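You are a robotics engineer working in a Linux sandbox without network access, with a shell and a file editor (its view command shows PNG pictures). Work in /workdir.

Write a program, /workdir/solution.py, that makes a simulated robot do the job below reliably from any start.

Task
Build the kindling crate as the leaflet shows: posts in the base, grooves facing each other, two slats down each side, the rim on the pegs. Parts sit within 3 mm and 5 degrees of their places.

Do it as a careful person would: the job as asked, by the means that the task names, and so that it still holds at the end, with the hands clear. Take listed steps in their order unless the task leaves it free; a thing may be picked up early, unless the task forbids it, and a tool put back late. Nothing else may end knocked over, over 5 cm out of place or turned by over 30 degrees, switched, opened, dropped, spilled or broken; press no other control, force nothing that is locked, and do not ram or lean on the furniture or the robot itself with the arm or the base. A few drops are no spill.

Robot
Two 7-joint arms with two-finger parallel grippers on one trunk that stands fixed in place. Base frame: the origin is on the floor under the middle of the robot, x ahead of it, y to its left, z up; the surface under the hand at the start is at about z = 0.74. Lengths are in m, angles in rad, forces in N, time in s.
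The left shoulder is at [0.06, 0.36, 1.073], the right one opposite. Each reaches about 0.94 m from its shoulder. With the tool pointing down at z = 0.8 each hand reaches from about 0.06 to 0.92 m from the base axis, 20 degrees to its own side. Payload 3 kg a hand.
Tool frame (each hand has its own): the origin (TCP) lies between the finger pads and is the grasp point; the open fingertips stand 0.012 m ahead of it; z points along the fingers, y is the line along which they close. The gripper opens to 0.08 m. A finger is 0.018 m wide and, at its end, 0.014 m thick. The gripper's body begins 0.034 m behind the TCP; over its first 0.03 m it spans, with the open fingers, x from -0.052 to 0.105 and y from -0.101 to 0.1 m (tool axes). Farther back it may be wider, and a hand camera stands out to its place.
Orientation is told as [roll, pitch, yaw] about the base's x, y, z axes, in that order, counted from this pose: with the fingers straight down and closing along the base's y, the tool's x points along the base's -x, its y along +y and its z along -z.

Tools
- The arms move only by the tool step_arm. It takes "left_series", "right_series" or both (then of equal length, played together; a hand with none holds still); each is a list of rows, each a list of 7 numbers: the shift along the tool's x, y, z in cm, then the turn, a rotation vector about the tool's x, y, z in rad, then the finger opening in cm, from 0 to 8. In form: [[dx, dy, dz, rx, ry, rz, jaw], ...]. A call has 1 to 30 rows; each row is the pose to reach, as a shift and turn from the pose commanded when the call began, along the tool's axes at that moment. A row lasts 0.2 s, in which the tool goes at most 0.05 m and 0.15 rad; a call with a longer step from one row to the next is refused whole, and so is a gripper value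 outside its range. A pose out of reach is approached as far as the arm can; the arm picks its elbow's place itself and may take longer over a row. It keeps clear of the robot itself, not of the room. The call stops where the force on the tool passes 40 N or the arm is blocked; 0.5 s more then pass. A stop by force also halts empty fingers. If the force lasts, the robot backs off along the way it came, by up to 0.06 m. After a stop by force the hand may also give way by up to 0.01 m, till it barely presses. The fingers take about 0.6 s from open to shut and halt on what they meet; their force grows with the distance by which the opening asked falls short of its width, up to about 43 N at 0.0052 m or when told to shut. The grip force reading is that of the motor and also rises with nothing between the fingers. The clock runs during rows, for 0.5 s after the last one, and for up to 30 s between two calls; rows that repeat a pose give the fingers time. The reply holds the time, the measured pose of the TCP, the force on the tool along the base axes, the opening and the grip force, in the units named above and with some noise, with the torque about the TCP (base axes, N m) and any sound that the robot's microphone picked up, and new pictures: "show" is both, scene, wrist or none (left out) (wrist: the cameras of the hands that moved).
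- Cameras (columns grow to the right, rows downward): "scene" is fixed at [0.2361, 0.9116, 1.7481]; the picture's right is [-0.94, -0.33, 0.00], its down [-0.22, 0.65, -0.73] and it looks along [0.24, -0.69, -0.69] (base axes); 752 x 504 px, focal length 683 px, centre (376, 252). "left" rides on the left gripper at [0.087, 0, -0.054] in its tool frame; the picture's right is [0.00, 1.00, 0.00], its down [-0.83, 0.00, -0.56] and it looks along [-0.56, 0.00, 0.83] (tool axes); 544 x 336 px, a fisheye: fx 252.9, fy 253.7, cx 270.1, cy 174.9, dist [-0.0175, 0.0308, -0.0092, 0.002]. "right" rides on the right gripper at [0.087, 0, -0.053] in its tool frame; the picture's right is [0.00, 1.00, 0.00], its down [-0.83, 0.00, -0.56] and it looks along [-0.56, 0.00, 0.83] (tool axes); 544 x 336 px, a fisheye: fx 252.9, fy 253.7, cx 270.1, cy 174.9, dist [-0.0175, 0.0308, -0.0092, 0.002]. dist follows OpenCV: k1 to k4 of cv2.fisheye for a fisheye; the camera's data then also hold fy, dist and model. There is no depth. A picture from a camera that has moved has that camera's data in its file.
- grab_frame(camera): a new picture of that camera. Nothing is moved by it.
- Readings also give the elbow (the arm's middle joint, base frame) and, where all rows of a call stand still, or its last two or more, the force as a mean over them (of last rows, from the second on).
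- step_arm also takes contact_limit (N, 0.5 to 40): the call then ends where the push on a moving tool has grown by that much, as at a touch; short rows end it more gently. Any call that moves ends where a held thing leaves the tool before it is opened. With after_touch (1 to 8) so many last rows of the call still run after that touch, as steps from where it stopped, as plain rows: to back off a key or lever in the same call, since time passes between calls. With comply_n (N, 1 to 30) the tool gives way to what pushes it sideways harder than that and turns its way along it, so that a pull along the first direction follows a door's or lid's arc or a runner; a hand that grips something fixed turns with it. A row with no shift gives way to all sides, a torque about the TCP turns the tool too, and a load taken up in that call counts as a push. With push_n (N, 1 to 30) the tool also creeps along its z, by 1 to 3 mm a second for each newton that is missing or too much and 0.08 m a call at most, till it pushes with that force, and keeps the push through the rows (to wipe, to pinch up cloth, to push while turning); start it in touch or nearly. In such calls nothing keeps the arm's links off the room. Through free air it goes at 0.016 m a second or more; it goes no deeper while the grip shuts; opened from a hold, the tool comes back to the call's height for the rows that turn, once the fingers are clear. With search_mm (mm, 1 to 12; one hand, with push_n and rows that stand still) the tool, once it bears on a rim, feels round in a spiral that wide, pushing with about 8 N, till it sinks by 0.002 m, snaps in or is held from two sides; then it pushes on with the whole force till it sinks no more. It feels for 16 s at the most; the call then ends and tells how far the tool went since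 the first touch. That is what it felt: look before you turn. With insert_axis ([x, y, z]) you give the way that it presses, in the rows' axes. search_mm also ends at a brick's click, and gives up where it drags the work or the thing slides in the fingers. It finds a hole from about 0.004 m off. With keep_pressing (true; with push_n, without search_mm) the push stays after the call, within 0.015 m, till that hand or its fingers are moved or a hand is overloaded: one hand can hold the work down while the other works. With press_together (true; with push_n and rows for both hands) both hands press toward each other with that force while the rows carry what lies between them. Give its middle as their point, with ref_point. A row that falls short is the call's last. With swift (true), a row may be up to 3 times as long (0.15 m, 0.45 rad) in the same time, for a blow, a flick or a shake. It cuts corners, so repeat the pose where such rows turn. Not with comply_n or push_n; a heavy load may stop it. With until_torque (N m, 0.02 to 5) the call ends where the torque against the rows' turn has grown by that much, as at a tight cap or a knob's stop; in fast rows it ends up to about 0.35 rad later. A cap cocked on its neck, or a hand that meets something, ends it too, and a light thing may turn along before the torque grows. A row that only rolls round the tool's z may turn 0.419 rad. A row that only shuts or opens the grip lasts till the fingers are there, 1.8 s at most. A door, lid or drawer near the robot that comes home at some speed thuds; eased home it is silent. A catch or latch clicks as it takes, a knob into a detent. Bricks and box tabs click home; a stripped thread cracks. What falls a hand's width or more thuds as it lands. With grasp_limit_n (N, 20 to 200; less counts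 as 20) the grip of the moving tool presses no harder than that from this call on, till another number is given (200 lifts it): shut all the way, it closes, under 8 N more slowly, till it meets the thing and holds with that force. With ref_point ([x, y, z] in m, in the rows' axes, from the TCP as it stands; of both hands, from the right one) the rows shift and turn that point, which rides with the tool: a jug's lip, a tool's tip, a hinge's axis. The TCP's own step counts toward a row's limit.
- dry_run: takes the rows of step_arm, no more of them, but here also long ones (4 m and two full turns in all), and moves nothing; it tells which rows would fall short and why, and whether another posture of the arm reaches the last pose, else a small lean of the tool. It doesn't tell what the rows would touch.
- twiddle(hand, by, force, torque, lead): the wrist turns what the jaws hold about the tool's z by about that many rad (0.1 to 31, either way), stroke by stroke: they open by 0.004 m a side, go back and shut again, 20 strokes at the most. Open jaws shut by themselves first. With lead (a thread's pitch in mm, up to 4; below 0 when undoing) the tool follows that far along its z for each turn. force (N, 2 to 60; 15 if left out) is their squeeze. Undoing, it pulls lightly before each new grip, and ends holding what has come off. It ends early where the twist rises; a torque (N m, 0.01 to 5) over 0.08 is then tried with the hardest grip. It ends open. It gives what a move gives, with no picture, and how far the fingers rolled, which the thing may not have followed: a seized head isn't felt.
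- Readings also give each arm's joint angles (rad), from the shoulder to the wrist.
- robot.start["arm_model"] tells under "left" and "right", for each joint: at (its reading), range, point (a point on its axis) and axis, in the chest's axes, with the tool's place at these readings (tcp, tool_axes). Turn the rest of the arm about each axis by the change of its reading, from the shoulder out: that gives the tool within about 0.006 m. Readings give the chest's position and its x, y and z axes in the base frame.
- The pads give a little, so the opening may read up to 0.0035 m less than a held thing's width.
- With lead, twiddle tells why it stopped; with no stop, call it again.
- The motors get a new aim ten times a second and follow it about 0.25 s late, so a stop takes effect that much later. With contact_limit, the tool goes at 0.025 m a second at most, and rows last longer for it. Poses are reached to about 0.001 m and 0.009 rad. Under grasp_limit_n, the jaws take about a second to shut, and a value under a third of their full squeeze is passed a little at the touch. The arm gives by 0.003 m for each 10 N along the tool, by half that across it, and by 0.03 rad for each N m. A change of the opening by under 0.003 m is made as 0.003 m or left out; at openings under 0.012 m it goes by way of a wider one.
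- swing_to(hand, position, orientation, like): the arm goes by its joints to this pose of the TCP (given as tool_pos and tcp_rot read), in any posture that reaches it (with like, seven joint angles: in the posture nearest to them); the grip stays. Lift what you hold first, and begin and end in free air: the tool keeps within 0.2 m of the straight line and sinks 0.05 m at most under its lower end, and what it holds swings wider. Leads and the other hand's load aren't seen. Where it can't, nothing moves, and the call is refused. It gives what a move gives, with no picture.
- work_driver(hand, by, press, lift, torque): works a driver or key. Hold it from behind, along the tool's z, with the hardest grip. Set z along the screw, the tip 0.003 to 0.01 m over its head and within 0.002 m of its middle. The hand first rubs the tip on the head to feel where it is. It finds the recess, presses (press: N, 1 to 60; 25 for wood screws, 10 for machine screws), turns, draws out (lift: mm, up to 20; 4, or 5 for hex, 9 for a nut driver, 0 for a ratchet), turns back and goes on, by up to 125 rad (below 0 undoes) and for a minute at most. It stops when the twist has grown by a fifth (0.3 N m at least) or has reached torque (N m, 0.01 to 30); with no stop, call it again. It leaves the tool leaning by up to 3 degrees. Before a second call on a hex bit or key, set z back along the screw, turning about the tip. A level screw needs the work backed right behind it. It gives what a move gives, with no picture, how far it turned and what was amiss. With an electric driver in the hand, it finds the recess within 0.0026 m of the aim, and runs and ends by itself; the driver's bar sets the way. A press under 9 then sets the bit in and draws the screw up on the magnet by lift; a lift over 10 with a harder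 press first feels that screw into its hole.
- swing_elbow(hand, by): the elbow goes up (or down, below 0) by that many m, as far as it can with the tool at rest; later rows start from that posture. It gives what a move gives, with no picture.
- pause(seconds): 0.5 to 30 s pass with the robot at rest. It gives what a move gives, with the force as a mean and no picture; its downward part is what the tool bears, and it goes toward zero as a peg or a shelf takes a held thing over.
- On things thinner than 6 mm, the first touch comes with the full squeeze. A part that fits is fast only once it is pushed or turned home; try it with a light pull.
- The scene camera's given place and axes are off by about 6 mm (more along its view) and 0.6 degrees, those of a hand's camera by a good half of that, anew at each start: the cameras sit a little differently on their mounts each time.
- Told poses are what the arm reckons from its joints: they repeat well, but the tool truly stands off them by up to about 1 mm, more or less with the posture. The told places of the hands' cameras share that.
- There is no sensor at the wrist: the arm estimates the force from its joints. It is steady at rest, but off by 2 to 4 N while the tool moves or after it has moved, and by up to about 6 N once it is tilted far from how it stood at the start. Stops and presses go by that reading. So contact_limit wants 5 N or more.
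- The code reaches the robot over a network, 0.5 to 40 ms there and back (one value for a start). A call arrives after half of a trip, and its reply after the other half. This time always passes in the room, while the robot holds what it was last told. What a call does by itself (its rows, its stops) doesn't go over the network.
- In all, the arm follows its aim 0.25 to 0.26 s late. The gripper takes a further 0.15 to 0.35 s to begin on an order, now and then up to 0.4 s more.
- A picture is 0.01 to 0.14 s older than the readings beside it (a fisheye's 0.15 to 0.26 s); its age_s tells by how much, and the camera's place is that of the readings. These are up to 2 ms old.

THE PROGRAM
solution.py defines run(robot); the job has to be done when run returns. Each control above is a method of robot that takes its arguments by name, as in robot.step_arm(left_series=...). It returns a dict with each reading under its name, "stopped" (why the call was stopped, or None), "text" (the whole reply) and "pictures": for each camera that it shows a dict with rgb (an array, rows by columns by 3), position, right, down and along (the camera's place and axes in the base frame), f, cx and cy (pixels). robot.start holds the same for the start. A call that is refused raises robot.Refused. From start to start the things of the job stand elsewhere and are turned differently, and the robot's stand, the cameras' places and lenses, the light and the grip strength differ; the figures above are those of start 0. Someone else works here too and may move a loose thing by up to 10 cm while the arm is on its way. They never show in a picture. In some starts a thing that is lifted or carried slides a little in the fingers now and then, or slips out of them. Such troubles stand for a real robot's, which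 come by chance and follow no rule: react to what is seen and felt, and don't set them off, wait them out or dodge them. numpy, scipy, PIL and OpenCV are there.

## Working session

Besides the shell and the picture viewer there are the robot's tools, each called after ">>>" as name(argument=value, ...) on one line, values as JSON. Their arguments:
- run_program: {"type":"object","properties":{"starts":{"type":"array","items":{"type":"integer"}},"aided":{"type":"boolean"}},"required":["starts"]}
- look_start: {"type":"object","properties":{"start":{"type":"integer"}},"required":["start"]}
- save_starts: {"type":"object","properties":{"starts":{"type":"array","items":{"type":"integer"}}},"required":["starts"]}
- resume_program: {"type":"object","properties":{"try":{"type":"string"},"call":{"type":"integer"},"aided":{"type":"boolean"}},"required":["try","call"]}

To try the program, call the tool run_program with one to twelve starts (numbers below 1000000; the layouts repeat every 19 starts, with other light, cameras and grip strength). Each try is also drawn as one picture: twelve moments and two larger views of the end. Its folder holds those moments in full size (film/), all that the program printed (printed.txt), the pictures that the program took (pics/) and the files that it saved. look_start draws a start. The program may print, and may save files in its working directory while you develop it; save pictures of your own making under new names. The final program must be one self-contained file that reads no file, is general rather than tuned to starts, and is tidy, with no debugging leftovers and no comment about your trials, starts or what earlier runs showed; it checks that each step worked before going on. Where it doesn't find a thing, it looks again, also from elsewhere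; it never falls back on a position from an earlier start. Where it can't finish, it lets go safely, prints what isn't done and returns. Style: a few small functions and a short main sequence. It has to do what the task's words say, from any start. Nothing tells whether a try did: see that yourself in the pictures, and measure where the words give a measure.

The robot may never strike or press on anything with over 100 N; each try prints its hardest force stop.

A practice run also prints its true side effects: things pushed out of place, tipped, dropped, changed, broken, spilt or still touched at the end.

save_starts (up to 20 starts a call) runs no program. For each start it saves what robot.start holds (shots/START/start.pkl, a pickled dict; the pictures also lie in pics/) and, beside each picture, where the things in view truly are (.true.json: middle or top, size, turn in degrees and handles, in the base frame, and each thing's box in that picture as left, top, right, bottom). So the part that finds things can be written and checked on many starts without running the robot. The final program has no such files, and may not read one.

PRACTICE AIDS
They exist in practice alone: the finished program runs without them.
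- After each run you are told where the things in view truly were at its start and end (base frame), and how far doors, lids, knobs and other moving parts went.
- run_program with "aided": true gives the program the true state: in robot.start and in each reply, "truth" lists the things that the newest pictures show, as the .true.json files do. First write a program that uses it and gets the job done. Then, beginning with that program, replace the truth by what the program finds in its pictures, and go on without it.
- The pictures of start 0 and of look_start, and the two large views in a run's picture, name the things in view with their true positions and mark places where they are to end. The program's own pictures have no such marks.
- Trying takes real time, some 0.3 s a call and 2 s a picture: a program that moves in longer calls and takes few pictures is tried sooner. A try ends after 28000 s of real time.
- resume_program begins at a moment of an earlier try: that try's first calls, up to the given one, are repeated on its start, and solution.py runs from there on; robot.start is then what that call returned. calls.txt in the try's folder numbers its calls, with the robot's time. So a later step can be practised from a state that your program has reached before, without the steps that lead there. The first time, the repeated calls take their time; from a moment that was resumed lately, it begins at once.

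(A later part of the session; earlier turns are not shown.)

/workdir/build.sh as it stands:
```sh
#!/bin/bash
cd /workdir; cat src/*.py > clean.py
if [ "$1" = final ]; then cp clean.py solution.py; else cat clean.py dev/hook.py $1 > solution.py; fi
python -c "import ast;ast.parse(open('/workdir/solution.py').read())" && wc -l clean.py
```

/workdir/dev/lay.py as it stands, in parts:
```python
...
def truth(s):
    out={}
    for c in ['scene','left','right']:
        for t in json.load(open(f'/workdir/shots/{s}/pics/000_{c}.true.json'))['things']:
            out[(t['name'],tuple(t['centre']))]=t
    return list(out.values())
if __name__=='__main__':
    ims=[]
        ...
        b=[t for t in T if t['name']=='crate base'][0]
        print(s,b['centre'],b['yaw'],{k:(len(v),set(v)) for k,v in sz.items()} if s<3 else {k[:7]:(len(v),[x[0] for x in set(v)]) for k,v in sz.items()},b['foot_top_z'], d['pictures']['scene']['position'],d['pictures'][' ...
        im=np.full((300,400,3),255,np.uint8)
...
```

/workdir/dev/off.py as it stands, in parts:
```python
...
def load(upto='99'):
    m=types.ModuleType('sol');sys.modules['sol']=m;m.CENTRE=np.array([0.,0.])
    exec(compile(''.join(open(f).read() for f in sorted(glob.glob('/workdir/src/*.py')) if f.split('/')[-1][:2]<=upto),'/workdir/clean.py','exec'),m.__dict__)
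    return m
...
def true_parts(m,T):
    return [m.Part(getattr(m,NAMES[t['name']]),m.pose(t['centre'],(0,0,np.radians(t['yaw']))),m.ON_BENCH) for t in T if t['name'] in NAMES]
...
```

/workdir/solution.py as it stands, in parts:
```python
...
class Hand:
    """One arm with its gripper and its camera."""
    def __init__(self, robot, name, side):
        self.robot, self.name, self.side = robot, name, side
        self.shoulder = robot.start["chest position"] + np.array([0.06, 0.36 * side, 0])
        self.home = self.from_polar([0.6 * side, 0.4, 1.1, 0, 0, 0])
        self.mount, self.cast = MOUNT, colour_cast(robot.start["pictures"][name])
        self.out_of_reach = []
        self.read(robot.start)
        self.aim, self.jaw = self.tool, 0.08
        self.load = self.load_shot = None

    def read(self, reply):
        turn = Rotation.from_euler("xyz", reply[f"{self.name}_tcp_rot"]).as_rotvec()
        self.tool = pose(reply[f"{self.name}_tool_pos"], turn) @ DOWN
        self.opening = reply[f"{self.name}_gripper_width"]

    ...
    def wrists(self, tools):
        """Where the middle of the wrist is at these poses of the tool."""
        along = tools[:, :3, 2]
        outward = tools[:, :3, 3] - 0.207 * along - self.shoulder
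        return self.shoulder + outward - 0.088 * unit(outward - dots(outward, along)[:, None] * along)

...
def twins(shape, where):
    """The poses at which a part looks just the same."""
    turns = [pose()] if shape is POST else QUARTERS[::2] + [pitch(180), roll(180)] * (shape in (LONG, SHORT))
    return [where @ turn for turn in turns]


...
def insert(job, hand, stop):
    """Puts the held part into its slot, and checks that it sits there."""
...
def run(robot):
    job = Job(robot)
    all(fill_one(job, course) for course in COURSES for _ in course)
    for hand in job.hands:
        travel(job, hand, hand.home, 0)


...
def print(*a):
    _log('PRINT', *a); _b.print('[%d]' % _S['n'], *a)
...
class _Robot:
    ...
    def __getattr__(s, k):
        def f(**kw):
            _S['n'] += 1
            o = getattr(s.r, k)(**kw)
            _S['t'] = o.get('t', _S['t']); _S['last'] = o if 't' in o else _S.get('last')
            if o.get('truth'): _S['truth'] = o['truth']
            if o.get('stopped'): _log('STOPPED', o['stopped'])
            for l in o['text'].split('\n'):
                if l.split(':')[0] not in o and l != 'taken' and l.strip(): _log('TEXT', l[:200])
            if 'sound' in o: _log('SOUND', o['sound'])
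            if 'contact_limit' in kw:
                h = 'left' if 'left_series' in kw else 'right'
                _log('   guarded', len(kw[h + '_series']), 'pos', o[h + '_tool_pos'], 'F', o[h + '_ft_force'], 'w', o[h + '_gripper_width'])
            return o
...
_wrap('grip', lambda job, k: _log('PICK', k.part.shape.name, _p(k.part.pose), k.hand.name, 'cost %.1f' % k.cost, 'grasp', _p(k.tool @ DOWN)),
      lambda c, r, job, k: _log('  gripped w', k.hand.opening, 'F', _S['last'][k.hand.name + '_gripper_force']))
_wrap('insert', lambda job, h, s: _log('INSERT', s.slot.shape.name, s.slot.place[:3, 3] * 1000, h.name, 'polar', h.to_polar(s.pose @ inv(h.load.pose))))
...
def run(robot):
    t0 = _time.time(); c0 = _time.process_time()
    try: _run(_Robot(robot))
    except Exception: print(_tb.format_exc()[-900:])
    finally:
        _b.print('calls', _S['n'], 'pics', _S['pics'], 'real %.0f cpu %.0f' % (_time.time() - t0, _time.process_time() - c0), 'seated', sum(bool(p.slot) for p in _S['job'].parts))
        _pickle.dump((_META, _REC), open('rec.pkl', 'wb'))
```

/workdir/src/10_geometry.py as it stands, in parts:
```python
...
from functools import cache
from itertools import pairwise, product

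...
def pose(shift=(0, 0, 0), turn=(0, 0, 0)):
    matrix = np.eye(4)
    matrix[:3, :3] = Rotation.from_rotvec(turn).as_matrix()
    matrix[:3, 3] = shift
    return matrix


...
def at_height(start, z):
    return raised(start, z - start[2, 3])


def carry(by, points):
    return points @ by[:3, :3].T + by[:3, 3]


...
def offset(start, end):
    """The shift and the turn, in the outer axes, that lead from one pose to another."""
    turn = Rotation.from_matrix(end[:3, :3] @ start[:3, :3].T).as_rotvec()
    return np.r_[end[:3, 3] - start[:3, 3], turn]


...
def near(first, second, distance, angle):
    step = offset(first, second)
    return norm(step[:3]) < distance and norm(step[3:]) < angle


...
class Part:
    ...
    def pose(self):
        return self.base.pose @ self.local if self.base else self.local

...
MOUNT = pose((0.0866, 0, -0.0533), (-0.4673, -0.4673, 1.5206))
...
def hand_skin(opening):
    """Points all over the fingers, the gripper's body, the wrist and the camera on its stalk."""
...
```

```bash
cd /workdir && sed -i 's/import pairwise, product/import cycle, pairwise, product/' src/10_geometry.py && ./build.sh && cat > dev/mock.py <<'E'
"""Kinematic mock with a box renderer: checks program logic only."""
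import sys,os,types,pickle,numpy as np,cv2
sys.path.insert(0,'/workdir/dev')
from lay import truth
from off import true_parts
from numpy.linalg import inv,norm
from scipy.spatial.transform import Rotation as Rot
class Refused(Exception): pass
class Mock:
    Refused=Refused
    def __init__(s,m,st,event=None):
        s.m=m;d=pickle.load(open(f'/workdir/shots/{st}/start.pkl','rb'));s.parts=true_parts(m,truth(st));s.t=0;s.rng=np.random.default_rng(st);s.event=event;s.warned=set()
        s.tool={h:m.pose(d[h+'_tool_pos'])@m.DOWN for h in('left','right')};s.jaw={h:.08 for h in s.tool};s.held={h:None for h in s.tool}
        s.cam={h:{k:v for k,v in d['pictures'][h].items() if k!='rgb'} for h in s.tool};s.rays={};s.n=0;s.grips=0
        s.mount={h:m.MOUNT@m.pose(s.rng.normal(0,.002,3),s.rng.normal(0,.004,3)) for h in s.tool}
        for h,c in s.cam.items():
            v,u=np.indices((336,544));x=(u-c['cx'])/c['f'];y=(v-c['cy'])/c['fy'];r=np.hypot(x,y)+1e-9;a=np.linspace(0,1.6,999)
            t=np.interp(r,a*np.polyval(np.r_[c['dist'][::-1],1],a*a),a);s.rays[h]=np.dstack([x/r*np.sin(t),y/r*np.sin(t),np.cos(t)]).reshape(-1,3).astype(np.float32)
        s.start=dict(s.reply(),pictures={h:s.pic(h) for h in s.tool});s.start['chest position']=d['chest position']
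        s.hands={h:m.Hand(s,h,k) for h,k in(('left',1),('right',-1))}
    def pic(s,h):
        m=s.m;C=s.tool[h]@s.mount[h];R=s.rays[h]@C[:3,:3].T.astype(np.float32);e=C[:3,3]
        z=np.where(R[:,2]<-.01,(.74-e[2])/np.minimum(R[:,2],-.01),9);P=e+R*z[:,None]
        im=np.where(((abs(P[:,0]-.61)<.4)&(abs(P[:,1])<.7)&(z<9))[:,None],np.float32([60,110,180]),np.float32([140,130,125]))
        for i,p in enumerate(s.parts):
            c=p.pose[:3,3]-e;rad=norm(p.shape.half);k=np.nonzero(R@(c/norm(c))>(np.sqrt(1-(rad/norm(c))**2) if norm(c)>rad else -1))[0]
            r=(R[k]@p.pose[:3,:3]+1e-9).T;o=m.carry(inv(p.pose),e)
            for b in p.shape.boxes:
                lo=(b[:3]-o)[:,None]/r;hi=(b[3:]-o)[:,None]/r;a=np.minimum(lo,hi);en=a.max(0);ok=(en<np.maximum(lo,hi).min(0))&(en>0)&(en<z[k])
                z[k[ok]]=en[ok];hz=e[2]+en[ok]*R[k[ok],2]
                im[k[ok]]=(np.array([.6,.78,1])[a[:,ok].argmax(0)]*(.78+.1*(i%3))*(.8+np.clip(hz-.74,0,.13)*2))[:,None]*[225,190,150]
        im=im.reshape(336,544,3);im[-14:]=200;im=cv2.GaussianBlur(im,(0,0),.8).astype(np.uint8);T=s.tool[h]@m.MOUNT
        s.n+=1;cv2.imwrite('pics/%03d_%s.png'%(max(s.n-2,0),h),im[...,::-1])
        return dict(s.cam[h],rgb=im,position=T[:3,3],right=T[:3,0],down=T[:3,1],along=T[:3,2])
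    def reply(s,stopped=None):
        o=dict(t=s.t,stopped=stopped,text='')
        for h,T in s.tool.items():
            o.update({h+'_tool_pos':T[:3,3].round(4).tolist(),h+'_tcp_rot':Rot.from_matrix((T@s.m.DOWN)[:3,:3]).as_euler('xyz').tolist(),h+'_gripper_width':s.jaw[h],h+'_gripper_force':0,h+'_ft_force':[0,0,0]})
        return o
    def warn(s,*a):
        if (s.grips,a[:2]) not in s.warned: s.warned.add((s.grips,a[:2]));s.m.print('MOCK',*a)
    def grab_frame(s,camera): return dict(stopped=None,text='taken',pictures={camera:s.pic(camera)})
    def pause(s,seconds): return s.reply()
    def inside(s,P,p,shrink=0):
        q=s.m.carry(inv(p.pose),P)[:,None];return ((q>p.shape.boxes[:,:3]+shrink)&(q<p.shape.boxes[:,3:]-shrink)).all(2).any(1)
    def step_arm(s,left_series=None,right_series=None,**kw):
        m=s.m;h='left' if left_series else 'right';rows=left_series or right_series;T0=s.tool[h];assert 1<=len(rows)<=30
        for r in rows:
            T=T0@m.pose(np.array(r[:3])/100,r[3:6]);s.t+=.2
            if not m.near(T,s.tool[h],.05,.15) or not 0<=r[6]<=8: raise Refused(str(m.offset(T,s.tool[h])))
            if not .22<norm(s.hands[h].wrists(T[None])[0]-s.hands[h].shoulder)<.717: s.warn('reach',h,T[:3,3]);break
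            s.tool[h]=T;j=r[6]/100
            if s.held[h] and j>s.jaw[h]:
                p=s.held[h][0];s.held[h]=None
                if p.shape is m.SHORT and abs(p.pose[2,3]-.783)<.002: p.pose=m.at_height(p.pose,.78)
            if not s.held[h]:
                y=np.linspace(-.5,.5,161)*s.jaw[h];s.jaw[h]=j
                for p in s.parts if j==0 else ():
                    k=sum(s.inside(m.carry(T,np.c_[y*0+x,y,y*0+z]),p) for x in(-.0085,.0085) for z in(.005,.0115))>0
                    if k.any():
                        L=inv(T)@p.pose;ax=abs(L[1,:3]).argmax();n=L[:3,ax]*np.sign(L[1,ax]);w=np.ptp(y[k])
                        L=m.pose(turn=np.cross(n,(0,1,0))/np.sinc(np.arccos(min(n[1],1))/np.pi))@m.pose((0,-(y[k].max()+y[k].min())/2,0))@L
                        if p.shape in(m.LONG,m.SHORT) and ax==1: w=.012;L[1,3]=0
                        s.held[h]=[p,L];s.jaw[h]=w;s.grips+=1
            if s.held[h]: s.held[h][0].pose=T@s.held[h][1]
            skin=m.carry(T,m.hand_skin(round(s.jaw[h],3)));load=s.held[h] and s.held[h][0]
            for p in s.parts:
                if p is not load and norm(p.pose[:3,3]-T[:3,3])<.3:
                    if s.inside(skin,p,.0003).any(): s.warn('hand hits',p.shape.name,T[:3,3])
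                    if load and s.inside(m.carry(load.pose,load.shape.points),p,.0025).any(): s.warn('load hits',p.shape.name,T[:3,3])
            if skin[:,2].min()<.74: s.warn('hand hits','bench')
            O=s.tool['left' if h=='right' else 'right']
            if norm(O[:3,3]-T[:3,3])<.3 and norm(skin[::3,None]-m.carry(O,m.hand_skin(.08))[::3],axis=2).min()<.03: s.warn('hands','close')
            if s.event and s.event(s,h): return s.reply('lost')
        return s.reply()
    def score(s):
        m=s.m;b=[p for p in s.parts if p.shape is m.BASE][0]
        return sum(any(p.shape is sl.shape and any(m.near(w,b.pose@sl.place,.003,.087) for w in m.twins(p.shape,p.pose)) for p in s.parts) for c in m.COURSES for sl in c)
def go(st,event=None,prep=None,tag=''):
    d=f'/workdir/runs/mock{st}{tag}';os.system(f'rm -rf {d};mkdir -p {d}/pics');os.chdir(d)
    m=types.ModuleType('sol');sys.modules['sol']=m;exec(compile(open('/workdir/solution.py').read(),'/workdir/solution.py','exec'),m.__dict__)
    r=Mock(m,st,event)
    if prep: prep(r)
    m.run(r);print('== start',st,tag,'score',r.score(),flush=True)
if __name__=='__main__':
    for st in sys.argv[1:]: go(int(st))
E
export OMP_NUM_THREADS=1; (python dev/mock.py 8 > /tmp/a.txt 2>&1 &  python dev/mock.py 0 > /tmp/b.txt 2>&1; wait); tail -n 25 /tmp/a.txt /tmp/b.txt
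```

```text
1278 clean.py
==> /tmp/a.txt <==
[88] Trying again: a post caught on its way in.
[99] Trying again: a post caught on its way in.
[110] Trying again: a post caught on its way in.
[121] Trying again: a post caught on its way in.
[132] Trying again: a post caught on its way in.
[143] Trying again: a post caught on its way in.
calls 147 pics 42 real 16 cpu 16 seated 0
== start 8  score 0

==> /tmp/b.txt <==
[120] Trying again: a post caught on its way in.
[131] Trying again: a post caught on its way in.
[142] Trying again: a post caught on its way in.
[153] Trying again: a post caught on its way in.
[164] Trying again: a post caught on its way in.
[175] Trying again: a post caught on its way in.
calls 179 pics 53 real 18 cpu 17 seated 2
== start 0  score 2
```

```bash
cd /workdir && ls && wc -l src/*.py dev/*.py && cat build.sh && cat src/10_geometry.py src/20_vision.py
```

```text
build.sh
clean.py
dev
pics
runs
shots
solution.py
src
start0
view
   266 src/10_geometry.py
   213 src/20_vision.py
   124 src/30_find.py
   105 src/40_hand.py
   167 src/50_plan.py
   119 src/60_job.py
   166 src/70_work.py
   118 src/80_main.py
    23 dev/e1.py
    16 dev/e2.py
     8 dev/ed.py
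    31 dev/explib.py
    87 dev/hook.py
    24 dev/lay.py
   108 dev/meas.py
   110 dev/meas2.py
   110 dev/meas3.py
    86 dev/mock.py
    12 dev/mont.py
    28 dev/off.py
    24 dev/rp.py
    22 dev/t.py
    35 dev/t2.py
     9 dev/t3.py
    18 dev/t4.py
    10 dev/t5.py
    21 dev/tp.py
    24 dev/wb.py
  2084 total
#!/bin/bash
cd /workdir; cat src/*.py > clean.py
if [ "$1" = final ]; then cp clean.py solution.py; else cat clean.py dev/hook.py $1 > solution.py; fi
python -c "import ast;ast.parse(open('/workdir/solution.py').read())" && wc -l clean.py
"""Builds the kindling crate: four posts, two courses of slats, then the rim.

The hand cameras find the wooden parts on the blue bench and measure them by fitting edge models.
Each part is measured before it is gripped, in the fingers, and again once it is in its place.
Poses are 4x4 matrices in metres; the drawings of the parts and of the hand are in millimetres.
"""
from copy import copy
from dataclasses import dataclass
from functools import cache
from itertools import cycle, pairwise, product

import cv2
import numpy as np
from numpy.linalg import inv, norm
from scipy.linalg import block_diag, eigh
from scipy.ndimage import gaussian_filter1d
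from scipy.spatial.transform import Rotation

MM = 0.001
BENCH_Z = 0.74


class Setback(Exception):
    """A step did not work; look over the bench again and try once more."""


class Snag(Setback):
    """A step did not work, but all things are still where they are thought to be."""


# ---------------------------------------------------------------- poses

def pose(shift=(0, 0, 0), turn=(0, 0, 0)):
    matrix = np.eye(4)
    matrix[:3, :3] = Rotation.from_rotvec(turn).as_matrix()
    matrix[:3, 3] = shift
    return matrix


def spin(angle):
    return pose(turn=(0, 0, angle))


def pitch(degrees):
    return pose(turn=(0, np.radians(degrees), 0))


def roll(degrees):
    return pose(turn=(np.radians(degrees), 0, 0))


def raised(start, height):
    return pose((0, 0, height)) @ start


def at_height(start, z):
    return raised(start, z - start[2, 3])


def carry(by, points):
    return points @ by[:3, :3].T + by[:3, 3]


def carry_each(poses, points):
    return points @ poses[:, :3, :3].transpose(0, 2, 1) + poses[:, None, :3, 3]


def offset(start, end):
    """The shift and the turn, in the outer axes, that lead from one pose to another."""
    turn = Rotation.from_matrix(end[:3, :3] @ start[:3, :3].T).as_rotvec()
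    return np.r_[end[:3, 3] - start[:3, 3], turn]


def nudged(start, step):
    """The pose that lies an offset away from start."""
    end = pose(turn=step[3:]) @ start
    end[:3, 3] = start[:3, 3] + step[:3]
    return end


def near(first, second, distance, angle):
    step = offset(first, second)
    return norm(step[:3]) < distance and norm(step[3:]) < angle


def unit(vectors):
    return vectors / (norm(vectors, axis=-1, keepdims=True) + 1e-12)


def dots(first, second):
    return (first * second).sum(-1)


QUARTERS = [spin(k * np.pi / 2) for k in range(4)]


# ---------------------------------------------------------------- the parts

def rectangle(half_x, half_y):
    return np.array([[half_x, -half_y], [half_x, half_y], [-half_x, half_y], [-half_x, -half_y]], float)


def circle(radius):
    angles = np.arange(16) * np.pi / 8
    return 1.02 * radius * np.c_[np.cos(angles), np.sin(angles)]


def prism(outline, low, high, caps=(-1, 1)):
    """Convex edges (end, end, normal, normal) of an outline: anticlockwise a solid, else a hole."""
    ahead = np.roll(outline, -1, 0)
    sides = unit(np.c_[(ahead - outline)[:, ::-1] * (1, -1), np.zeros(len(outline))])
    edges = []
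    for a, b, side, next_side in zip(outline, ahead, sides, np.roll(sides, -1, 0)):
        for cap in caps:
            z = high if cap > 0 else low
            edges.append([(*a, z), (*b, z), (0, 0, cap), side])
        if np.cross(side, next_side)[2] > 0:
            edges.append([(*b, low), (*b, high), side, next_side])
    return edges


def corners(box):
    return np.array(list(product(*zip(box[:3], box[3:]))))


class Shape:
    """A kind of part: points along its edges, and boxes that fill it, about its middle."""

    def __init__(self, name, edges, boxes, spacing):
        edges = np.array(edges, float)
        runs = edges[:, 1] - edges[:, 0]
        lengths = norm(runs, axis=1)
        counts = np.clip((lengths / spacing).astype(int), 1, 4 + lengths // (2 * spacing)).astype(int)
        which = np.repeat(np.arange(len(edges)), counts)
        shares = np.concatenate([(np.arange(count) + 0.8) / (count + 0.6) for count in counts])
        self.name = name
        self.points = (edges[which, 0] + shares[:, None] * runs[which]) * MM
        self.tangents = unit(runs[which])
        self.normals = edges[which, 2:]
        self.boxes = np.array(boxes) * MM
        self.corners = np.concatenate([corners(box) for box in self.boxes])
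        self.half = self.corners.max(0)


def make_post():
    section = np.array([[-18, -18], [18, -18], [18, -6.7], [11, -6.7], [11, 6.7], [18, 6.7],
                        [18, 18], [6.7, 18], [6.7, 11], [-6.7, 11], [-6.7, 18], [-18, 18]])
    edges = prism(section, -47, 41.8) + prism(rectangle(10.5, 10.5), -63, -47, (-1,)) + prism(circle(6), 44, 59, ())
    boxes = [[-18, -18, -47, 18, -6.7, 41.8], [-18, -18, -47, -6.7, 18, 41.8], [-11, -11, -47, 11, 11, 41.8],
             [6.7, 6.7, -47, 18, 18, 41.8], [-10.5, -10.5, -63, 10.5, 10.5, -45], [-4.6, -4.6, 40, 4.6, 4.6, 63]]
    return Shape("post", edges, boxes, 2.2)


def make_slat(name, half):
    foot, waist = half - 18, half - 26
    lower = np.array([[-half, -22], [-foot, -22], [-waist, -16], [waist, -16], [foot, -22], [half, -22]], float)
    edges = np.array(prism(np.r_[lower, -lower], -6, 6))[:, :, [0, 2, 1]]
    boxes = [[-half, -6, -16, half, 6, 16], [-half, -6, -22, -foot, 6, 22], [foot, -6, -22, half, 6, 22]]
    return Shape(name, edges, boxes, 2.8)


def make_board(name, half, hole, window, boxes):
    edges = prism(rectangle(122, 87), -half, half) + window
    for middle in rectangle(100, 65):
        edges += prism(hole[::-1] + middle, -half, half, (1,))
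    return Shape(name, edges, boxes, 3.5)


POST = make_post()
LONG = make_slat("long slat", 88)
SHORT = make_slat("short slat", 53)
BASE = make_board("base", 9, rectangle(11.5, 11.5), [],
                  [[-122, -53.5, -9, 122, 53.5, 9], [-88.5, -87, -9, 88.5, 87, 9],
                   [-122, -87, -9, -111.5, 87, 9], [111.5, -87, -9, 122, 87, 9],
                   [-122, -87, -9, 122, -76.5, 9], [-122, 76.5, -9, 122, 87, 9]])
RIM = make_board("rim", 8, circle(6.7), prism(rectangle(86, 51)[::-1], -8, 8),
                 [[-122, -87, -8, -86, 87, 8], [86, -87, -8, 122, 87, 8],
                  [-122, -87, -8, 122, -51, 8], [-122, 51, -8, 122, 87, 8]])
KIT = {BASE: 1, RIM: 1, POST: 4, LONG: 4, SHORT: 4}

# How far a part may be from where it is expected: shifts, then turns.
ON_BENCH = np.array([30, 30, 0.7, 2, 2, 500]) * MM
IN_CRATE = np.array([0.5, 0.5, 0.1, 2, 2, 20]) * MM
LET_GO = np.array([2, 2, 2, 15, 15, 50]) * MM
EDGE_ON = np.array([1.5, 0.7, 0.05, 0.5, 0.5, 8]) * MM
IN_FINGERS = {POST: np.array([0.7, 0.7, 0.7, 3, 3, 5]) * MM, RIM: np.array([1, 1, 0.5, 15, 5, 8]) * MM,
              LONG: EDGE_ON, SHORT: EDGE_ON}
SLID = np.array([15, 0.2, 15, 2, 300, 3]) * MM
ANYHOW = np.array([20, 20, 20, 400, 400, 400]) * MM


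class Part:
    """One piece of the kit. In a hand, its pose is in that tool's frame; in the crate, it follows the base."""

    def __init__(self, shape, where, play=ON_BENCH, base=None, slot=None):
        self.shape, self.play, self.base, self.slot, self.held = shape, play, base, slot, False
        self.pose = where

    @property
    def pose(self):
        return self.base.pose @ self.local if self.base else self.local

    @pose.setter
    def pose(self, where):
        self.local = inv(self.base.pose) @ where if self.base else where


@dataclass(eq=False)
class Slot:
    """A part's place in the base's frame, and how far it slides down from first entering."""
    shape: Shape
    place: np.ndarray
    depth: float


def slat_course(z):
    depth = 0.1198 - z
    return [slot for side in (1, -1) for slot in (Slot(LONG, pose((0, 0.065 * side, z)), depth),
                                                  Slot(SHORT, pose((0.1 * side, 0, z)) @ QUARTERS[1], depth))]


SOCKETS = [Slot(POST, pose((-x, -y, 0.056)) @ QUARTERS[k - 1], 0.016) for k, (x, y) in enumerate(rectangle(0.1, 0.065))]
COURSES = [SOCKETS, slat_course(0.031), slat_course(0.075), [Slot(RIM, pose((0, 0, 0.1058)), 0.0212)]]


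def hang(slot):
    """How far over its seat a part is let go: between two posts the hand just fails to reach the base."""
    return 3 * MM if slot.shape is SHORT and slot in COURSES[1] else 0


def resting(shape, turned):
    """The same place and turn, with the part's lowest corner on the bench."""
    return raised(turned, BENCH_Z - carry(turned, shape.corners)[:, 2].min())


# ---------------------------------------------------------------- the hand's drawing

DOWN = pitch(180)
MOUNT = pose((0.0866, 0, -0.0533), (-0.4673, -0.4673, 1.5206))


def finger_boxes(opening):
    inner = opening / MM / 2
    finger = np.array([[-9, inner, -7, 9, inner + 14, 12], [-10, inner + 6, -14, 10, inner + 19, -7],
                       [-11, inner + 9, -34, 11, inner + 26, -14]])
    return np.r_[finger, finger[:, [0, 4, 2, 3, 1, 5]] * (1, -1, 1, 1, -1, 1)] * MM


def box_skin(box, spacing):
    """Points all over the faces of a box."""
    axes = [np.linspace(low, high, int(np.ceil((high - low) / spacing)) + 1) for low, high in zip(box[:3], box[3:])]
    points = np.array(list(product(*axes)))
    return points[((points == box[:3]) | (points == box[3:])).any(1)]


@cache
def hand_skin(opening):
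    """Points all over the fingers, the gripper's body, the wrist and the camera on its stalk."""
    body = np.array([[-20, -101, -58, 20, 101, -34], [-52, -16, -82, -28, 16, -46]]) * MM
    wrist = np.array([[-26, -101, -112, 26, 101, -82], [-80, -80, -160, 80, 80, -120]]) * MM
    camera = carry(pose((0.094, 0, -0.067)) @ pitch(45), box_skin(np.array([-12, -13, -12, 12, 13, 12]) * MM, 0.01))
    stalk = carry(pose((0.054, 0, -0.084)) @ pitch(-21), box_skin(np.array([-28, -9, -5, 28, 9, 5]) * MM, 0.01))
    return np.concatenate([camera, stalk] + [box_skin(box, 0.0135) for box in (*finger_boxes(opening), *body)]
                          + [box_skin(box, 0.041) for box in wrist])


# ---------------------------------------------------------------- pictures

BLUE, WOOD = -0.08, 0.02
GAMMA = 1.9


def warmth(picture):
    """For each pixel, how much more red than blue it is."""
    red, _, blue = cv2.split(picture["rgb"].astype(np.float32))
    return cv2.GaussianBlur((red - blue) / (red + blue + 20), (0, 0), 0.6)


def colour_cast(picture):
    """The warmth of the gripper's white housing, which shows along the bottom of the picture."""
    return np.median(warmth(picture)[-8:, np.r_[60:140, -140:-60]])


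class Shot:
    """One picture of a hand camera, with the pose of the tool that took it."""

    def __init__(self, hand, picture, opening):
        self.hand, self.opening = hand, opening
        self.warmth = warmth(picture) - hand.cast
        light = (picture["rgb"].astype(np.float32) / 255) ** GAMMA
        self.layers = np.dstack([light, np.tanh(10 * (self.warmth - WOOD))])
        self.focal = np.array([picture["f"], picture["fy"]])
        self.centre = np.array([picture["cx"], picture["cy"]])
        self.lens = np.r_[picture["dist"][::-1], 1]
        told = pose(picture["position"])
        told[:3, :3] = Rotation.from_matrix(np.c_[picture["right"], picture["down"], picture["along"]]).as_matrix()
        self.tool = told @ inv(MOUNT)
        self.remount()

    def remount(self):
        """Takes over the hand's newest calibration, and marks where the fingers hide the view."""
        self.camera = self.tool @ self.hand.mount
        fingers = np.zeros(self.warmth.shape, np.uint8)
        for box in finger_boxes(self.opening):
            outline = self.project(carry(inv(self.hand.mount), corners(box)))
            cv2.fillConvexPoly(fingers, cv2.convexHull(outline.astype(np.int32)), 1)
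        fingers[-18:] = 1
        self.fingers = cv2.dilate(fingers, np.ones((21, 21), np.uint8)) > 0

    def project(self, points):
        """Pixels of points that are given in the camera's frame."""
        radius = np.hypot(points[..., 0], points[..., 1]) + 1e-12
        angle = np.arctan2(radius, points[..., 2])
        scale = angle * np.polyval(self.lens, angle * angle) / radius
        return points[..., :2] * scale[..., None] * self.focal + self.centre

    def locate(self, points):
        """Pixels of such points, the nearest array indices, and whether the picture shows them."""
        pixels = self.project(points)
        size = np.array(self.warmth.shape[::-1])
        column, row = np.clip(np.rint(pixels), 0, size - 1).astype(int).T
        distance = norm(points, axis=1)
        shown = ((pixels > 3) & (pixels < size - 4)).all(1) & (points[:, 2] > 0.53 * distance)
        return pixels, (row, column), shown & ~(self.fingers[row, column] & (distance > 0.095))

    def pose_of(self, part):
        return self.tool @ part.pose if part.held else part.pose


def hidden(eye, points, shape, where):
    """Which points a part hides from the eye."""
    back = inv(where)
    eye = carry(back, eye)
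    rays = carry(back, points) - eye + 1e-12
    low = (shape.boxes[:, None, :3] + 0.5 * MM - eye) / rays
    high = (shape.boxes[:, None, 3:] - 0.5 * MM - eye) / rays
    enter, leave = np.minimum(low, high).max(2), np.maximum(low, high).min(2)
    return ((enter < leave) & (enter < 1) & (leave > 0)).any(0)


def seen_edges(part, shot, camera, others, fine):
    """The part's edge points in view: camera-frame points, pixels, outward normals, outline flags."""
    shape, where = part.shape, shot.pose_of(part)
    to_camera = inv(camera) @ where
    toward = dots(shape.normals, unit(inv(to_camera)[:3, 3] - shape.points)[:, None])
    sharp = dots(shape.normals[:, 0], shape.normals[:, 1]) < 0.85
    outline = (toward > 0).sum(1) == 1
    points = carry(to_camera, shape.points)
    pixels, _, keep = shot.locate(points)
    if fine:
        grazing = ((toward > 0) & (toward < 0.9 * norm(points, axis=1)[:, None])).any(1)
        keep &= np.where(sharp, (toward > 0).any(1) & ~grazing, outline)
    else:
        keep &= outline
    for other in {part, *others}:
        if keep.any():
            keep[keep] = ~hidden(camera[:3, 3], carry(where, shape.points[keep]), other.shape, shot.pose_of(other))
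    points, pixels = points[keep], pixels[keep]
    along, outward = (shot.project(points + 1e-4 * way[keep] @ to_camera[:3, :3].T) - pixels
                      for way in (shape.tangents, shape.normals.sum(1)))
    normals = unit(along)[:, ::-1] * (1, -1)
    return points, pixels, normals * np.where(dots(normals, outward) < 0, -1, 1)[:, None], outline[keep]


def edge_gaps(shot, pixels, normals, outline, reach):
    """How far along its normal the picture's edge lies from each point, and how clear it is (0 to 1)."""
    steps = np.arange(-reach - 2, reach + 2.1, 0.5)
    line = pixels[:, None] + steps[:, None] * normals[:, None]
    aside = normals[:, None, ::-1] * (1, -1)
    profile = sum(cv2.remap(shot.layers, (line + k * aside).astype(np.float32), None, cv2.INTER_CUBIC,
                            borderMode=cv2.BORDER_REPLICATE) for k in (-1, 0, 1)) / 3
    slope = gaussian_filter1d(profile, 1.3, axis=1, order=1)
    light = gaussian_filter1d(profile[..., :3].mean(2), 1.3, axis=1)
    strength = norm(slope[..., :3], axis=2)
    contrast = strength / (light + 0.04)
    merit = np.sqrt(contrast) + np.where(outline[:, None], -1.5 * slope[..., 3], -abs(slope[..., 3]))
    peak = (strength > np.roll(strength, 1, 1)) & (strength >= np.roll(strength, -1, 1)) & (abs(steps) <= reach)
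    merit = np.where(peak, merit * np.exp(-0.5 * (steps / reach) ** 2), 0)
    rows, best = np.arange(len(pixels)), merit[:, 4:-4].argmax(1) + 4
    before, top, after = (strength[rows, best + k] for k in (-1, 0, 1))
    gaps = steps[best] + np.clip(0.25 * (after - before) / (2 * top - before - after + 1e-6), -0.5, 0.5)
    clarity = np.clip((contrast[rows, best] - 0.02) / 0.04, 0, 1) * (merit[rows, best] > 0)
    return gaps + 0.1 * outline, clarity


def match(part, shot, camera, others, reach):
    """Edge gaps, their clarity, and how they change as the part moves, the camera moves or outlines swell."""
    points, pixels, normals, outline = seen_edges(part, shot, camera, others, reach < 4.5)
    if not len(points):
        return np.zeros(0), np.zeros(0), np.zeros((0, 6)), np.zeros((0, 6)), np.zeros(0)
    gaps, clarity = edge_gaps(shot, pixels, normals, outline, reach)
    pull = dots(shot.project(points[:, None] + 1e-6 * np.eye(3)) - pixels[:, None], normals[:, None]) / 1e-6
    to_outer = inv(shot.tool) @ camera if part.held else camera
    outer_pull, arms = pull @ to_outer[:3, :3].T, carry(to_outer, points) - part.pose[:3, 3]
    swell = outline * (0.2 + 0.12 * MM * norm(pull, axis=1))
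    return gaps, clarity, np.c_[outer_pull, np.cross(arms, outer_pull)], -np.c_[pull, np.cross(points, pull)], swell


# ---------------------------------------------------------------- fitting

FINE, COARSE = (4, 2.5, 1.5), (14, 9, 6, 4, 2.5, 1.5)
EDGE_NOISE = 0.5
SMALL_MOVE = np.array([0.15, 0.15, 0.15, 0.3, 0.3, 0.3]) * MM
LARGE_MOVE = np.array([0.4, 0.4, 0.4, 0.8, 0.8, 0.8]) * MM
OTHER_HAND = np.array([0.8, 0.8, 0.8, 1.5, 1.5, 1.5]) * MM
MOUNT_PLAY = np.array([5, 5, 5, 8, 8, 8]) * MM


def robust_step(slopes, gaps, clarity, astray, play, scale):
    """The least-squares step that closes the gaps, heeds the priors and ignores stray edges."""
    step = np.zeros(len(play))
    for width in scale * np.array([3, 2, 1.4, 1, 1, 1]):
        weights = clarity / (1 + ((gaps - slopes @ step) / width) ** 2) ** 2 / EDGE_NOISE ** 2
        step = np.linalg.solve(slopes.T @ (slopes * weights[:, None]) + np.diag(play ** -2.0),
                               slopes.T @ (weights * gaps) - astray / play ** 2)
    return step


def fit(parts, shots, others=(), reaches=FINE, drift=SMALL_MOVE, mount_play=None):
    """Moves the parts onto the edges in the shots and returns the correction of the camera's mount.

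    Each shot may be off by the drift, but the last one is taken as exact unless the mount is sought.
    A base that comes first is also moved by the parts that stand in it.
    """
    expected = [copy(part) for part in parts]
    exact = SMALL_MOVE / 100
    ending = [exact, exact] if mount_play is None else [drift, mount_play]
    play = np.array([part.play for part in parts] + [drift] * (len(shots) - 1) + ending)
    shifts = np.zeros((len(shots) + 1, 6))
    for reach in reaches:
        rows, swells = [], []
        for (i, part), (j, shot) in product(enumerate(parts), enumerate(shots)):
            camera = shot.camera @ pose(*np.split(shifts[j] + shifts[-1], 2))
            gaps, clarity, by_part, by_camera, swell = match(part, shot, camera, [*parts, *others], reach)
            slopes = np.zeros((len(gaps), *play.shape))
            slopes[:, i], slopes[:, len(parts) + j], slopes[:, -1] = by_part, by_camera, by_camera
            if part.base is parts[0]:
                lever = part.pose[:3, 3] - part.base.pose[:3, 3]
                slopes[:, 0] = np.c_[by_part[:, :3], by_part[:, 3:] + np.cross(lever, by_part[:, :3])]
            rows.append((slopes.reshape(len(gaps), play.size), gaps, clarity))
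            swells.append(swell[:, None])
        slopes, gaps, clarity = map(np.concatenate, zip(*rows))
        astray = np.concatenate([offset(start.pose, part.pose) for start, part in zip(expected, parts)]
                                + [*shifts, np.zeros(len(swells))])
        step = robust_step(np.c_[slopes, block_diag(*swells)], gaps, clarity, astray,
                           np.r_[play.ravel(), np.ones(len(swells))], 0.35 * reach)[:play.size].reshape(-1, 6)
        for part, change in zip(parts, step):
            part.pose = nudged(part.pose, change)
        shifts += step[len(parts):]
    return pose(*np.split(shifts[-1], 2))


def edge_hits(part, shots, others):
    """For each edge point in view, how well the picture bears it out (0 to 1), and the way it tests."""
    hits, ways = [], []
    for shot in shots:
        gaps, clarity, slopes, by_camera, _ = match(part, shot, shot.camera, others, 3)
        gaps = gaps - by_camera @ robust_step(by_camera, gaps, clarity, 0, LARGE_MOVE, 0.8)
        slack = 0.7 + 0.15 * MM * norm(slopes[:, :3], axis=1)
        hits.append(clarity / (1 + (gaps / slack) ** 4))
        ways.append(unit(slopes[:, :3]))
    return np.concatenate(hits), np.concatenate(ways)


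def support(part, shots, others=()):
    """The share of the part's edges that the shots bear out, in the direction where it is least."""
    hits, ways = edge_hits(part, shots, others)
    if len(hits) < 12:
        return 0.0
    floor = (0.5 + 0.005 * len(hits)) * np.eye(3)
    return eigh(ways.T @ (ways * hits[:, None]) + hits.mean() * floor, ways.T @ ways + floor)[0][0]


def face_grooves(post, shots, others):
    """Gives a post the quarter turn at which its grooves agree best with the shots."""
    trials = [Part(POST, post.pose @ quarter) for quarter in QUARTERS]
    post.pose = max(trials, key=lambda trial: (edge_hits(trial, shots, others)[0] - 0.55).sum()).pose
```

```bash
cd /workdir && cat src/30_find.py src/40_hand.py
```

```text
# ---------------------------------------------------------------- finding the parts

CELL = 3 * MM
MAP_CORNER, MAP_SIZE = np.array([0.12, -0.75]), (340, 500)
MAP = MAP_CORNER + CELL * np.moveaxis(np.indices(MAP_SIZE), 0, -1)
LAYERS = np.array([0, 8, 20, 33, 70, 100]) * MM
DOUBTFUL, SURE = 0.4, 0.7

# The ways a part can rest on the bench: its turn, and the layers that it fills.
UPRIGHT = {BASE: (pose(), [0, 1]), RIM: (pose(), [0, 1]), POST: (pose(), [2, 3, 4, 5]),
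           LONG: (pose(), [1, 2, 3]), SHORT: (pose(), [1, 2, 3])}
FALLEN = {POST: (pitch(90), [1, 2, 3]), LONG: (roll(90), [0, 1]), SHORT: (roll(90), [0, 1])}


def grown(mask, distance):
    size = 2 * round(distance / CELL) + 1
    return cv2.dilate(mask, cv2.getStructuringElement(cv2.MORPH_ELLIPSE, (size, size)))


def heights(parts, corner=MAP_CORNER, size=MAP_SIZE):
    """A map of how high the parts stand over the bench."""
    tops = np.zeros(size, np.float32)
    solids = [carry(part.pose, corners(box)) for part in parts if not part.held for box in part.shape.boxes]
    for points in sorted(solids, key=lambda points: points[:, 2].max()):
        cells = np.rint((points[:, :2] - corner)[:, ::-1] / CELL * 16).astype(np.int32)
        cv2.fillConvexPoly(tops, cv2.convexHull(cells), points[:, 2].max() - BENCH_Z, shift=4)
    return tops


def carve(shots):
    """For each layer, a map of where the shots see no blue behind; and a map of the bare bench."""
    wood, blue = np.zeros((2, len(LAYERS), *MAP_SIZE), np.float32)
    for shot, (i, height) in product(shots, enumerate(LAYERS)):
        points = np.insert(MAP.reshape(-1, 2), 2, BENCH_Z + height, axis=1)
        points = carry(inv(shot.camera), points).astype(np.float32)
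        _, cells, shown = shot.locate(points)
        weight = shown / dots(points, points)
        wood[i] += (weight * (shot.warmth[cells] > WOOD)).reshape(MAP_SIZE)
        blue[i] += (weight * (shot.warmth[cells] < BLUE)).reshape(MAP_SIZE)
    return wood / (wood + 3 * blue + 0.1), blue[0] > 0.3 * wood[0]


def fixtures_round(bare, parts):
    """A height map of what is not bench: low beside it, and rising behind it as the leaflet does."""
    patch = bare.astype(np.uint8) | (grown(heights(parts), 9 * MM) > 0)
    patch = cv2.morphologyEx(patch, cv2.MORPH_OPEN, np.ones((3, 3), np.uint8))
    outlines, _ = cv2.findContours(patch, cv2.RETR_EXTERNAL, cv2.CHAIN_APPROX_SIMPLE)
    beyond = cv2.drawContours(np.ones_like(patch), sorted(outlines, key=cv2.contourArea)[-1:], -1, 0, -1)
    behind = CELL * np.cumsum(beyond * (MAP[..., 0] > 0.78), axis=0)
    return (beyond * np.clip(2.1 * behind, 0.004, np.where(MAP[..., 0] > 1.06, 0.4, 0.27))).astype(np.float32)


def likely_poses(shape, rest, solid):
    """Poses and scores, best first, at which the part's footprint is filled and a ring around it is empty."""
    turn, layers = rest
    column = solid[layers].min(0)
    radius = int(norm(shape.half) / CELL) + 6
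    best, best_yaw = np.zeros((2, *MAP_SIZE), np.float32)
    for yaw in np.radians(np.arange(0, 180, 3)):
        trial = Part(shape, resting(shape, spin(yaw) @ turn))
        inside = np.sign(heights([trial], -radius * CELL, (2 * radius + 1,) * 2))
        ring = grown(inside, 12 * MM) - grown(inside, 3 * MM)
        score = cv2.filter2D(column, -1, inside / inside.sum() - ring / ring.sum())
        best, best_yaw = np.maximum(score, best), np.where(score > best, yaw, best_yaw)
    for _ in range(10):
        cell = np.unravel_index(best.argmax(), MAP_SIZE)
        if best[cell] < 0.3:
            return
        yield resting(shape, pose((*MAP[cell], 0), (0, 0, best_yaw[cell])) @ turn), best[cell]
        cv2.circle(best, (int(cell[1]), int(cell[0])), 8, 0, -1)


def overlap(part, others):
    """The share of a part's footprint that others stand on too."""
    own = heights([part]) > 0
    return (heights(others)[own] > 0).mean() if own.any() else 1.0


def view_worth(shot, part):
    """How large and how whole a shot shows the part."""
    points = carry(inv(shot.camera) @ part.pose, part.shape.corners)
    return np.mean(shot.locate(points)[2] / dots(points, points))


def best_shots(part, shots):
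    return sorted(shots, key=lambda shot: view_worth(shot, part))[-5:]


def refit(part, shots, others, guesses=(), drift=LARGE_MOVE):
    """Fits the part from where it is expected, then from other guesses; returns the best support."""
    others = [other for other in others if other is not part]
    best = 0
    for start, reaches in [(part.pose, COARSE[2:]), *product([part.pose, *guesses], [COARSE])]:
        trial = copy(part)
        trial.pose = start
        fit([trial], shots, others, reaches, drift)
        if part.shape is POST and not part.held and not part.slot:
            face_grooves(trial, shots, others)
            fit([trial], shots, others, FINE, drift)
        share = support(trial, shots, others)
        if share > best + 0.05:
            best, part.pose = share, trial.pose
        if best > SURE:
            break
    return best


def find(shape, rest, solid, shots, known):
    """Adds to the known parts those of this shape that rest in this way, up to the kit's count."""
    missing = KIT[shape] - sum(part.shape is shape for part in known)
    if not missing:
        return
    trials = {}
    for start, score in likely_poses(shape, rest, solid * (grown(heights(known), 3 * MM) == 0)):
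        part = Part(shape, start)
        sure = [trial for trial in trials if trials[trial] > SURE]
        if len(sure) < missing and overlap(part, sure) < 0.3:
            trials[part] = 0.7 * refit(part, best_shots(part, shots), known) + 0.3 * score
    for part in sorted(trials, key=trials.get, reverse=True):
        if missing and trials[part] > 0.52 and overlap(part, known) < 0.3:
            known.append(part)
            missing -= 1


# ---------------------------------------------------------------- the hands

BRISK, STEADY, GENTLE, CREEP = 0.045, 0.02, 0.005, 0.0015  # metres a row
TOUCH = 11  # newtons
EMPTY = 5 * MM


def eased(length, pace):
    """Shares of a way, one a row, that begin and end softly."""
    count = int(np.ceil(1.5 * length / pace))
    shares = np.arange(1, count + 1) / max(count, 1)
    return shares * shares * (3 - 2 * shares)


class Hand:
    """One arm with its gripper and its camera."""

    def __init__(self, robot, name, side):
        self.robot, self.name, self.side = robot, name, side
        self.shoulder = robot.start["chest position"] + np.array([0.06, 0.36 * side, 0])
        self.home = self.from_polar([0.6 * side, 0.4, 1.1, 0, 0, 0])
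        self.mount, self.cast = MOUNT, colour_cast(robot.start["pictures"][name])
        self.out_of_reach = []
        self.read(robot.start)
        self.aim, self.jaw = self.tool, 0.08
        self.load = self.load_shot = None

    def read(self, reply):
        turn = Rotation.from_euler("xyz", reply[f"{self.name}_tcp_rot"]).as_rotvec()
        self.tool = pose(reply[f"{self.name}_tool_pos"], turn) @ DOWN
        self.opening = reply[f"{self.name}_gripper_width"]

    def to_polar(self, tools):
        """Heading and distance from the shoulder, height, two tilts, and the wrist's twist from mid-range."""
        x, y = (tools[..., :2, 3] - self.shoulder[:2]).T
        heading = np.arctan2(y, x)
        turn = Rotation.from_euler("z", -heading) * Rotation.from_matrix((tools @ DOWN)[..., :3, :3])
        yaw = 2 * np.arctan2(*turn.as_quat().T[2:])
        tilt = (turn * Rotation.from_euler("z", -yaw)).as_rotvec().T
        twist = (yaw + self.side * np.pi / 4 + np.pi) % (2 * np.pi) - np.pi
        return np.array([heading, np.hypot(x, y), tools[..., 2, 3], tilt[0], tilt[1], twist])

    def from_polar(self, polar):
        heading, distance, z, *tilt, twist = polar
        return (pose((*self.shoulder[:2], z), (0, 0, heading)) @ pose((distance, 0, 0), (*tilt, 0))
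                @ spin(twist - self.side * np.pi / 4) @ DOWN)

    def wrists(self, tools):
        """Where the middle of the wrist is at these poses of the tool."""
        along = tools[:, :3, 2]
        outward = tools[:, :3, 3] - 0.207 * along - self.shoulder
        return self.shoulder + outward - 0.088 * unit(outward - dots(outward, along)[:, None] * along)

    def strain(self, tools):
        """A cost that grows as poses near the arm's limits, and is infinite beyond them."""
        span = norm(self.wrists(tools) - self.shoulder, axis=1)
        slack = np.array([(0.708 - span) / 0.03, (span - 0.232) / 0.03, (2.7 - abs(self.to_polar(tools)[5])) / 0.4,
                          (0.25 + self.side * tools[:, 1, 3]) / 0.1, (-tools[:, 2, 2] - 0.55) / 0.1])
        for missed in self.out_of_reach:
            slack[0, norm((tools - missed)[:, :3] * (1, 1, 1, 5), axis=(1, 2)) < 0.4] = -1
        return np.where((slack < 0).any(0), np.inf, (np.clip(1 - slack, 0, 1) ** 2).sum(0))

    def arc(self, start, goal):
        """Poses, one a row, along a way that bends round the shoulder."""
        first, way = self.to_polar(start), self.to_polar(goal) - self.to_polar(start)
        length = norm(way[:3] * (first[1] + max(way[1], 0), 1, 1))
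        angle = abs(way[0]) + norm(way[3:])
        return [self.from_polar(first + share * way) for share in eased(max(length, angle / 3), BRISK)]

    def follow(self, poses, **options):
        """Runs through the poses. False if it was to stop at a touch, and did."""
        for first in range(0, len(poses), 20):
            leg = poses[first:first + 20]
            steps = [offset(pose(), inv(self.aim) @ goal) for goal in leg]
            rows = [np.r_[100 * step[:3], step[3:], 100 * self.jaw].tolist() for step in steps]
            reply = self.robot.step_arm(**{f"{self.name}_series": rows}, **options)
            self.read(reply)
            if reply["stopped"] and "contact_limit" in options:
                self.aim = min([self.aim, *leg], key=lambda goal: norm((goal - self.tool) * (1, 1, 1, 30))).copy()
                self.aim[:3, 3] = self.tool[:3, 3]
                return False
            if reply["stopped"] or not near(self.tool, leg[-1], 5 * MM, 0.04):
                self.aim = self.tool
                self.out_of_reach += [] if reply["stopped"] else leg[-1:]
                raise Setback(f"the {self.name} hand did not get where it was sent")
            self.aim = leg[-1]
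        return True

    def move(self, goal, pace=BRISK, rest=0, **options):
        """Goes straight to the goal and rests there for so many rows."""
        way = offset(self.aim, goal)
        count = int(max(norm(way[:3]), norm(way[3:]) / 3) / pace) + 1
        return self.follow([nudged(self.aim, way * (k + 1) / count) for k in range(count)] + [goal] * rest, **options)

    def set_jaw(self, jaw):
        self.jaw = jaw
        self.follow([self.aim] * 2)

    def shot(self):
        """Takes a picture, and trims the aim by where the camera tells that the tool really is."""
        shot = Shot(self, self.robot.grab_frame(camera=self.name)["pictures"][self.name], self.opening)
        self.aim = nudged(self.aim, offset(self.aim, shot.tool) * np.repeat([0.6, 0.2], 3))
        return shot
```

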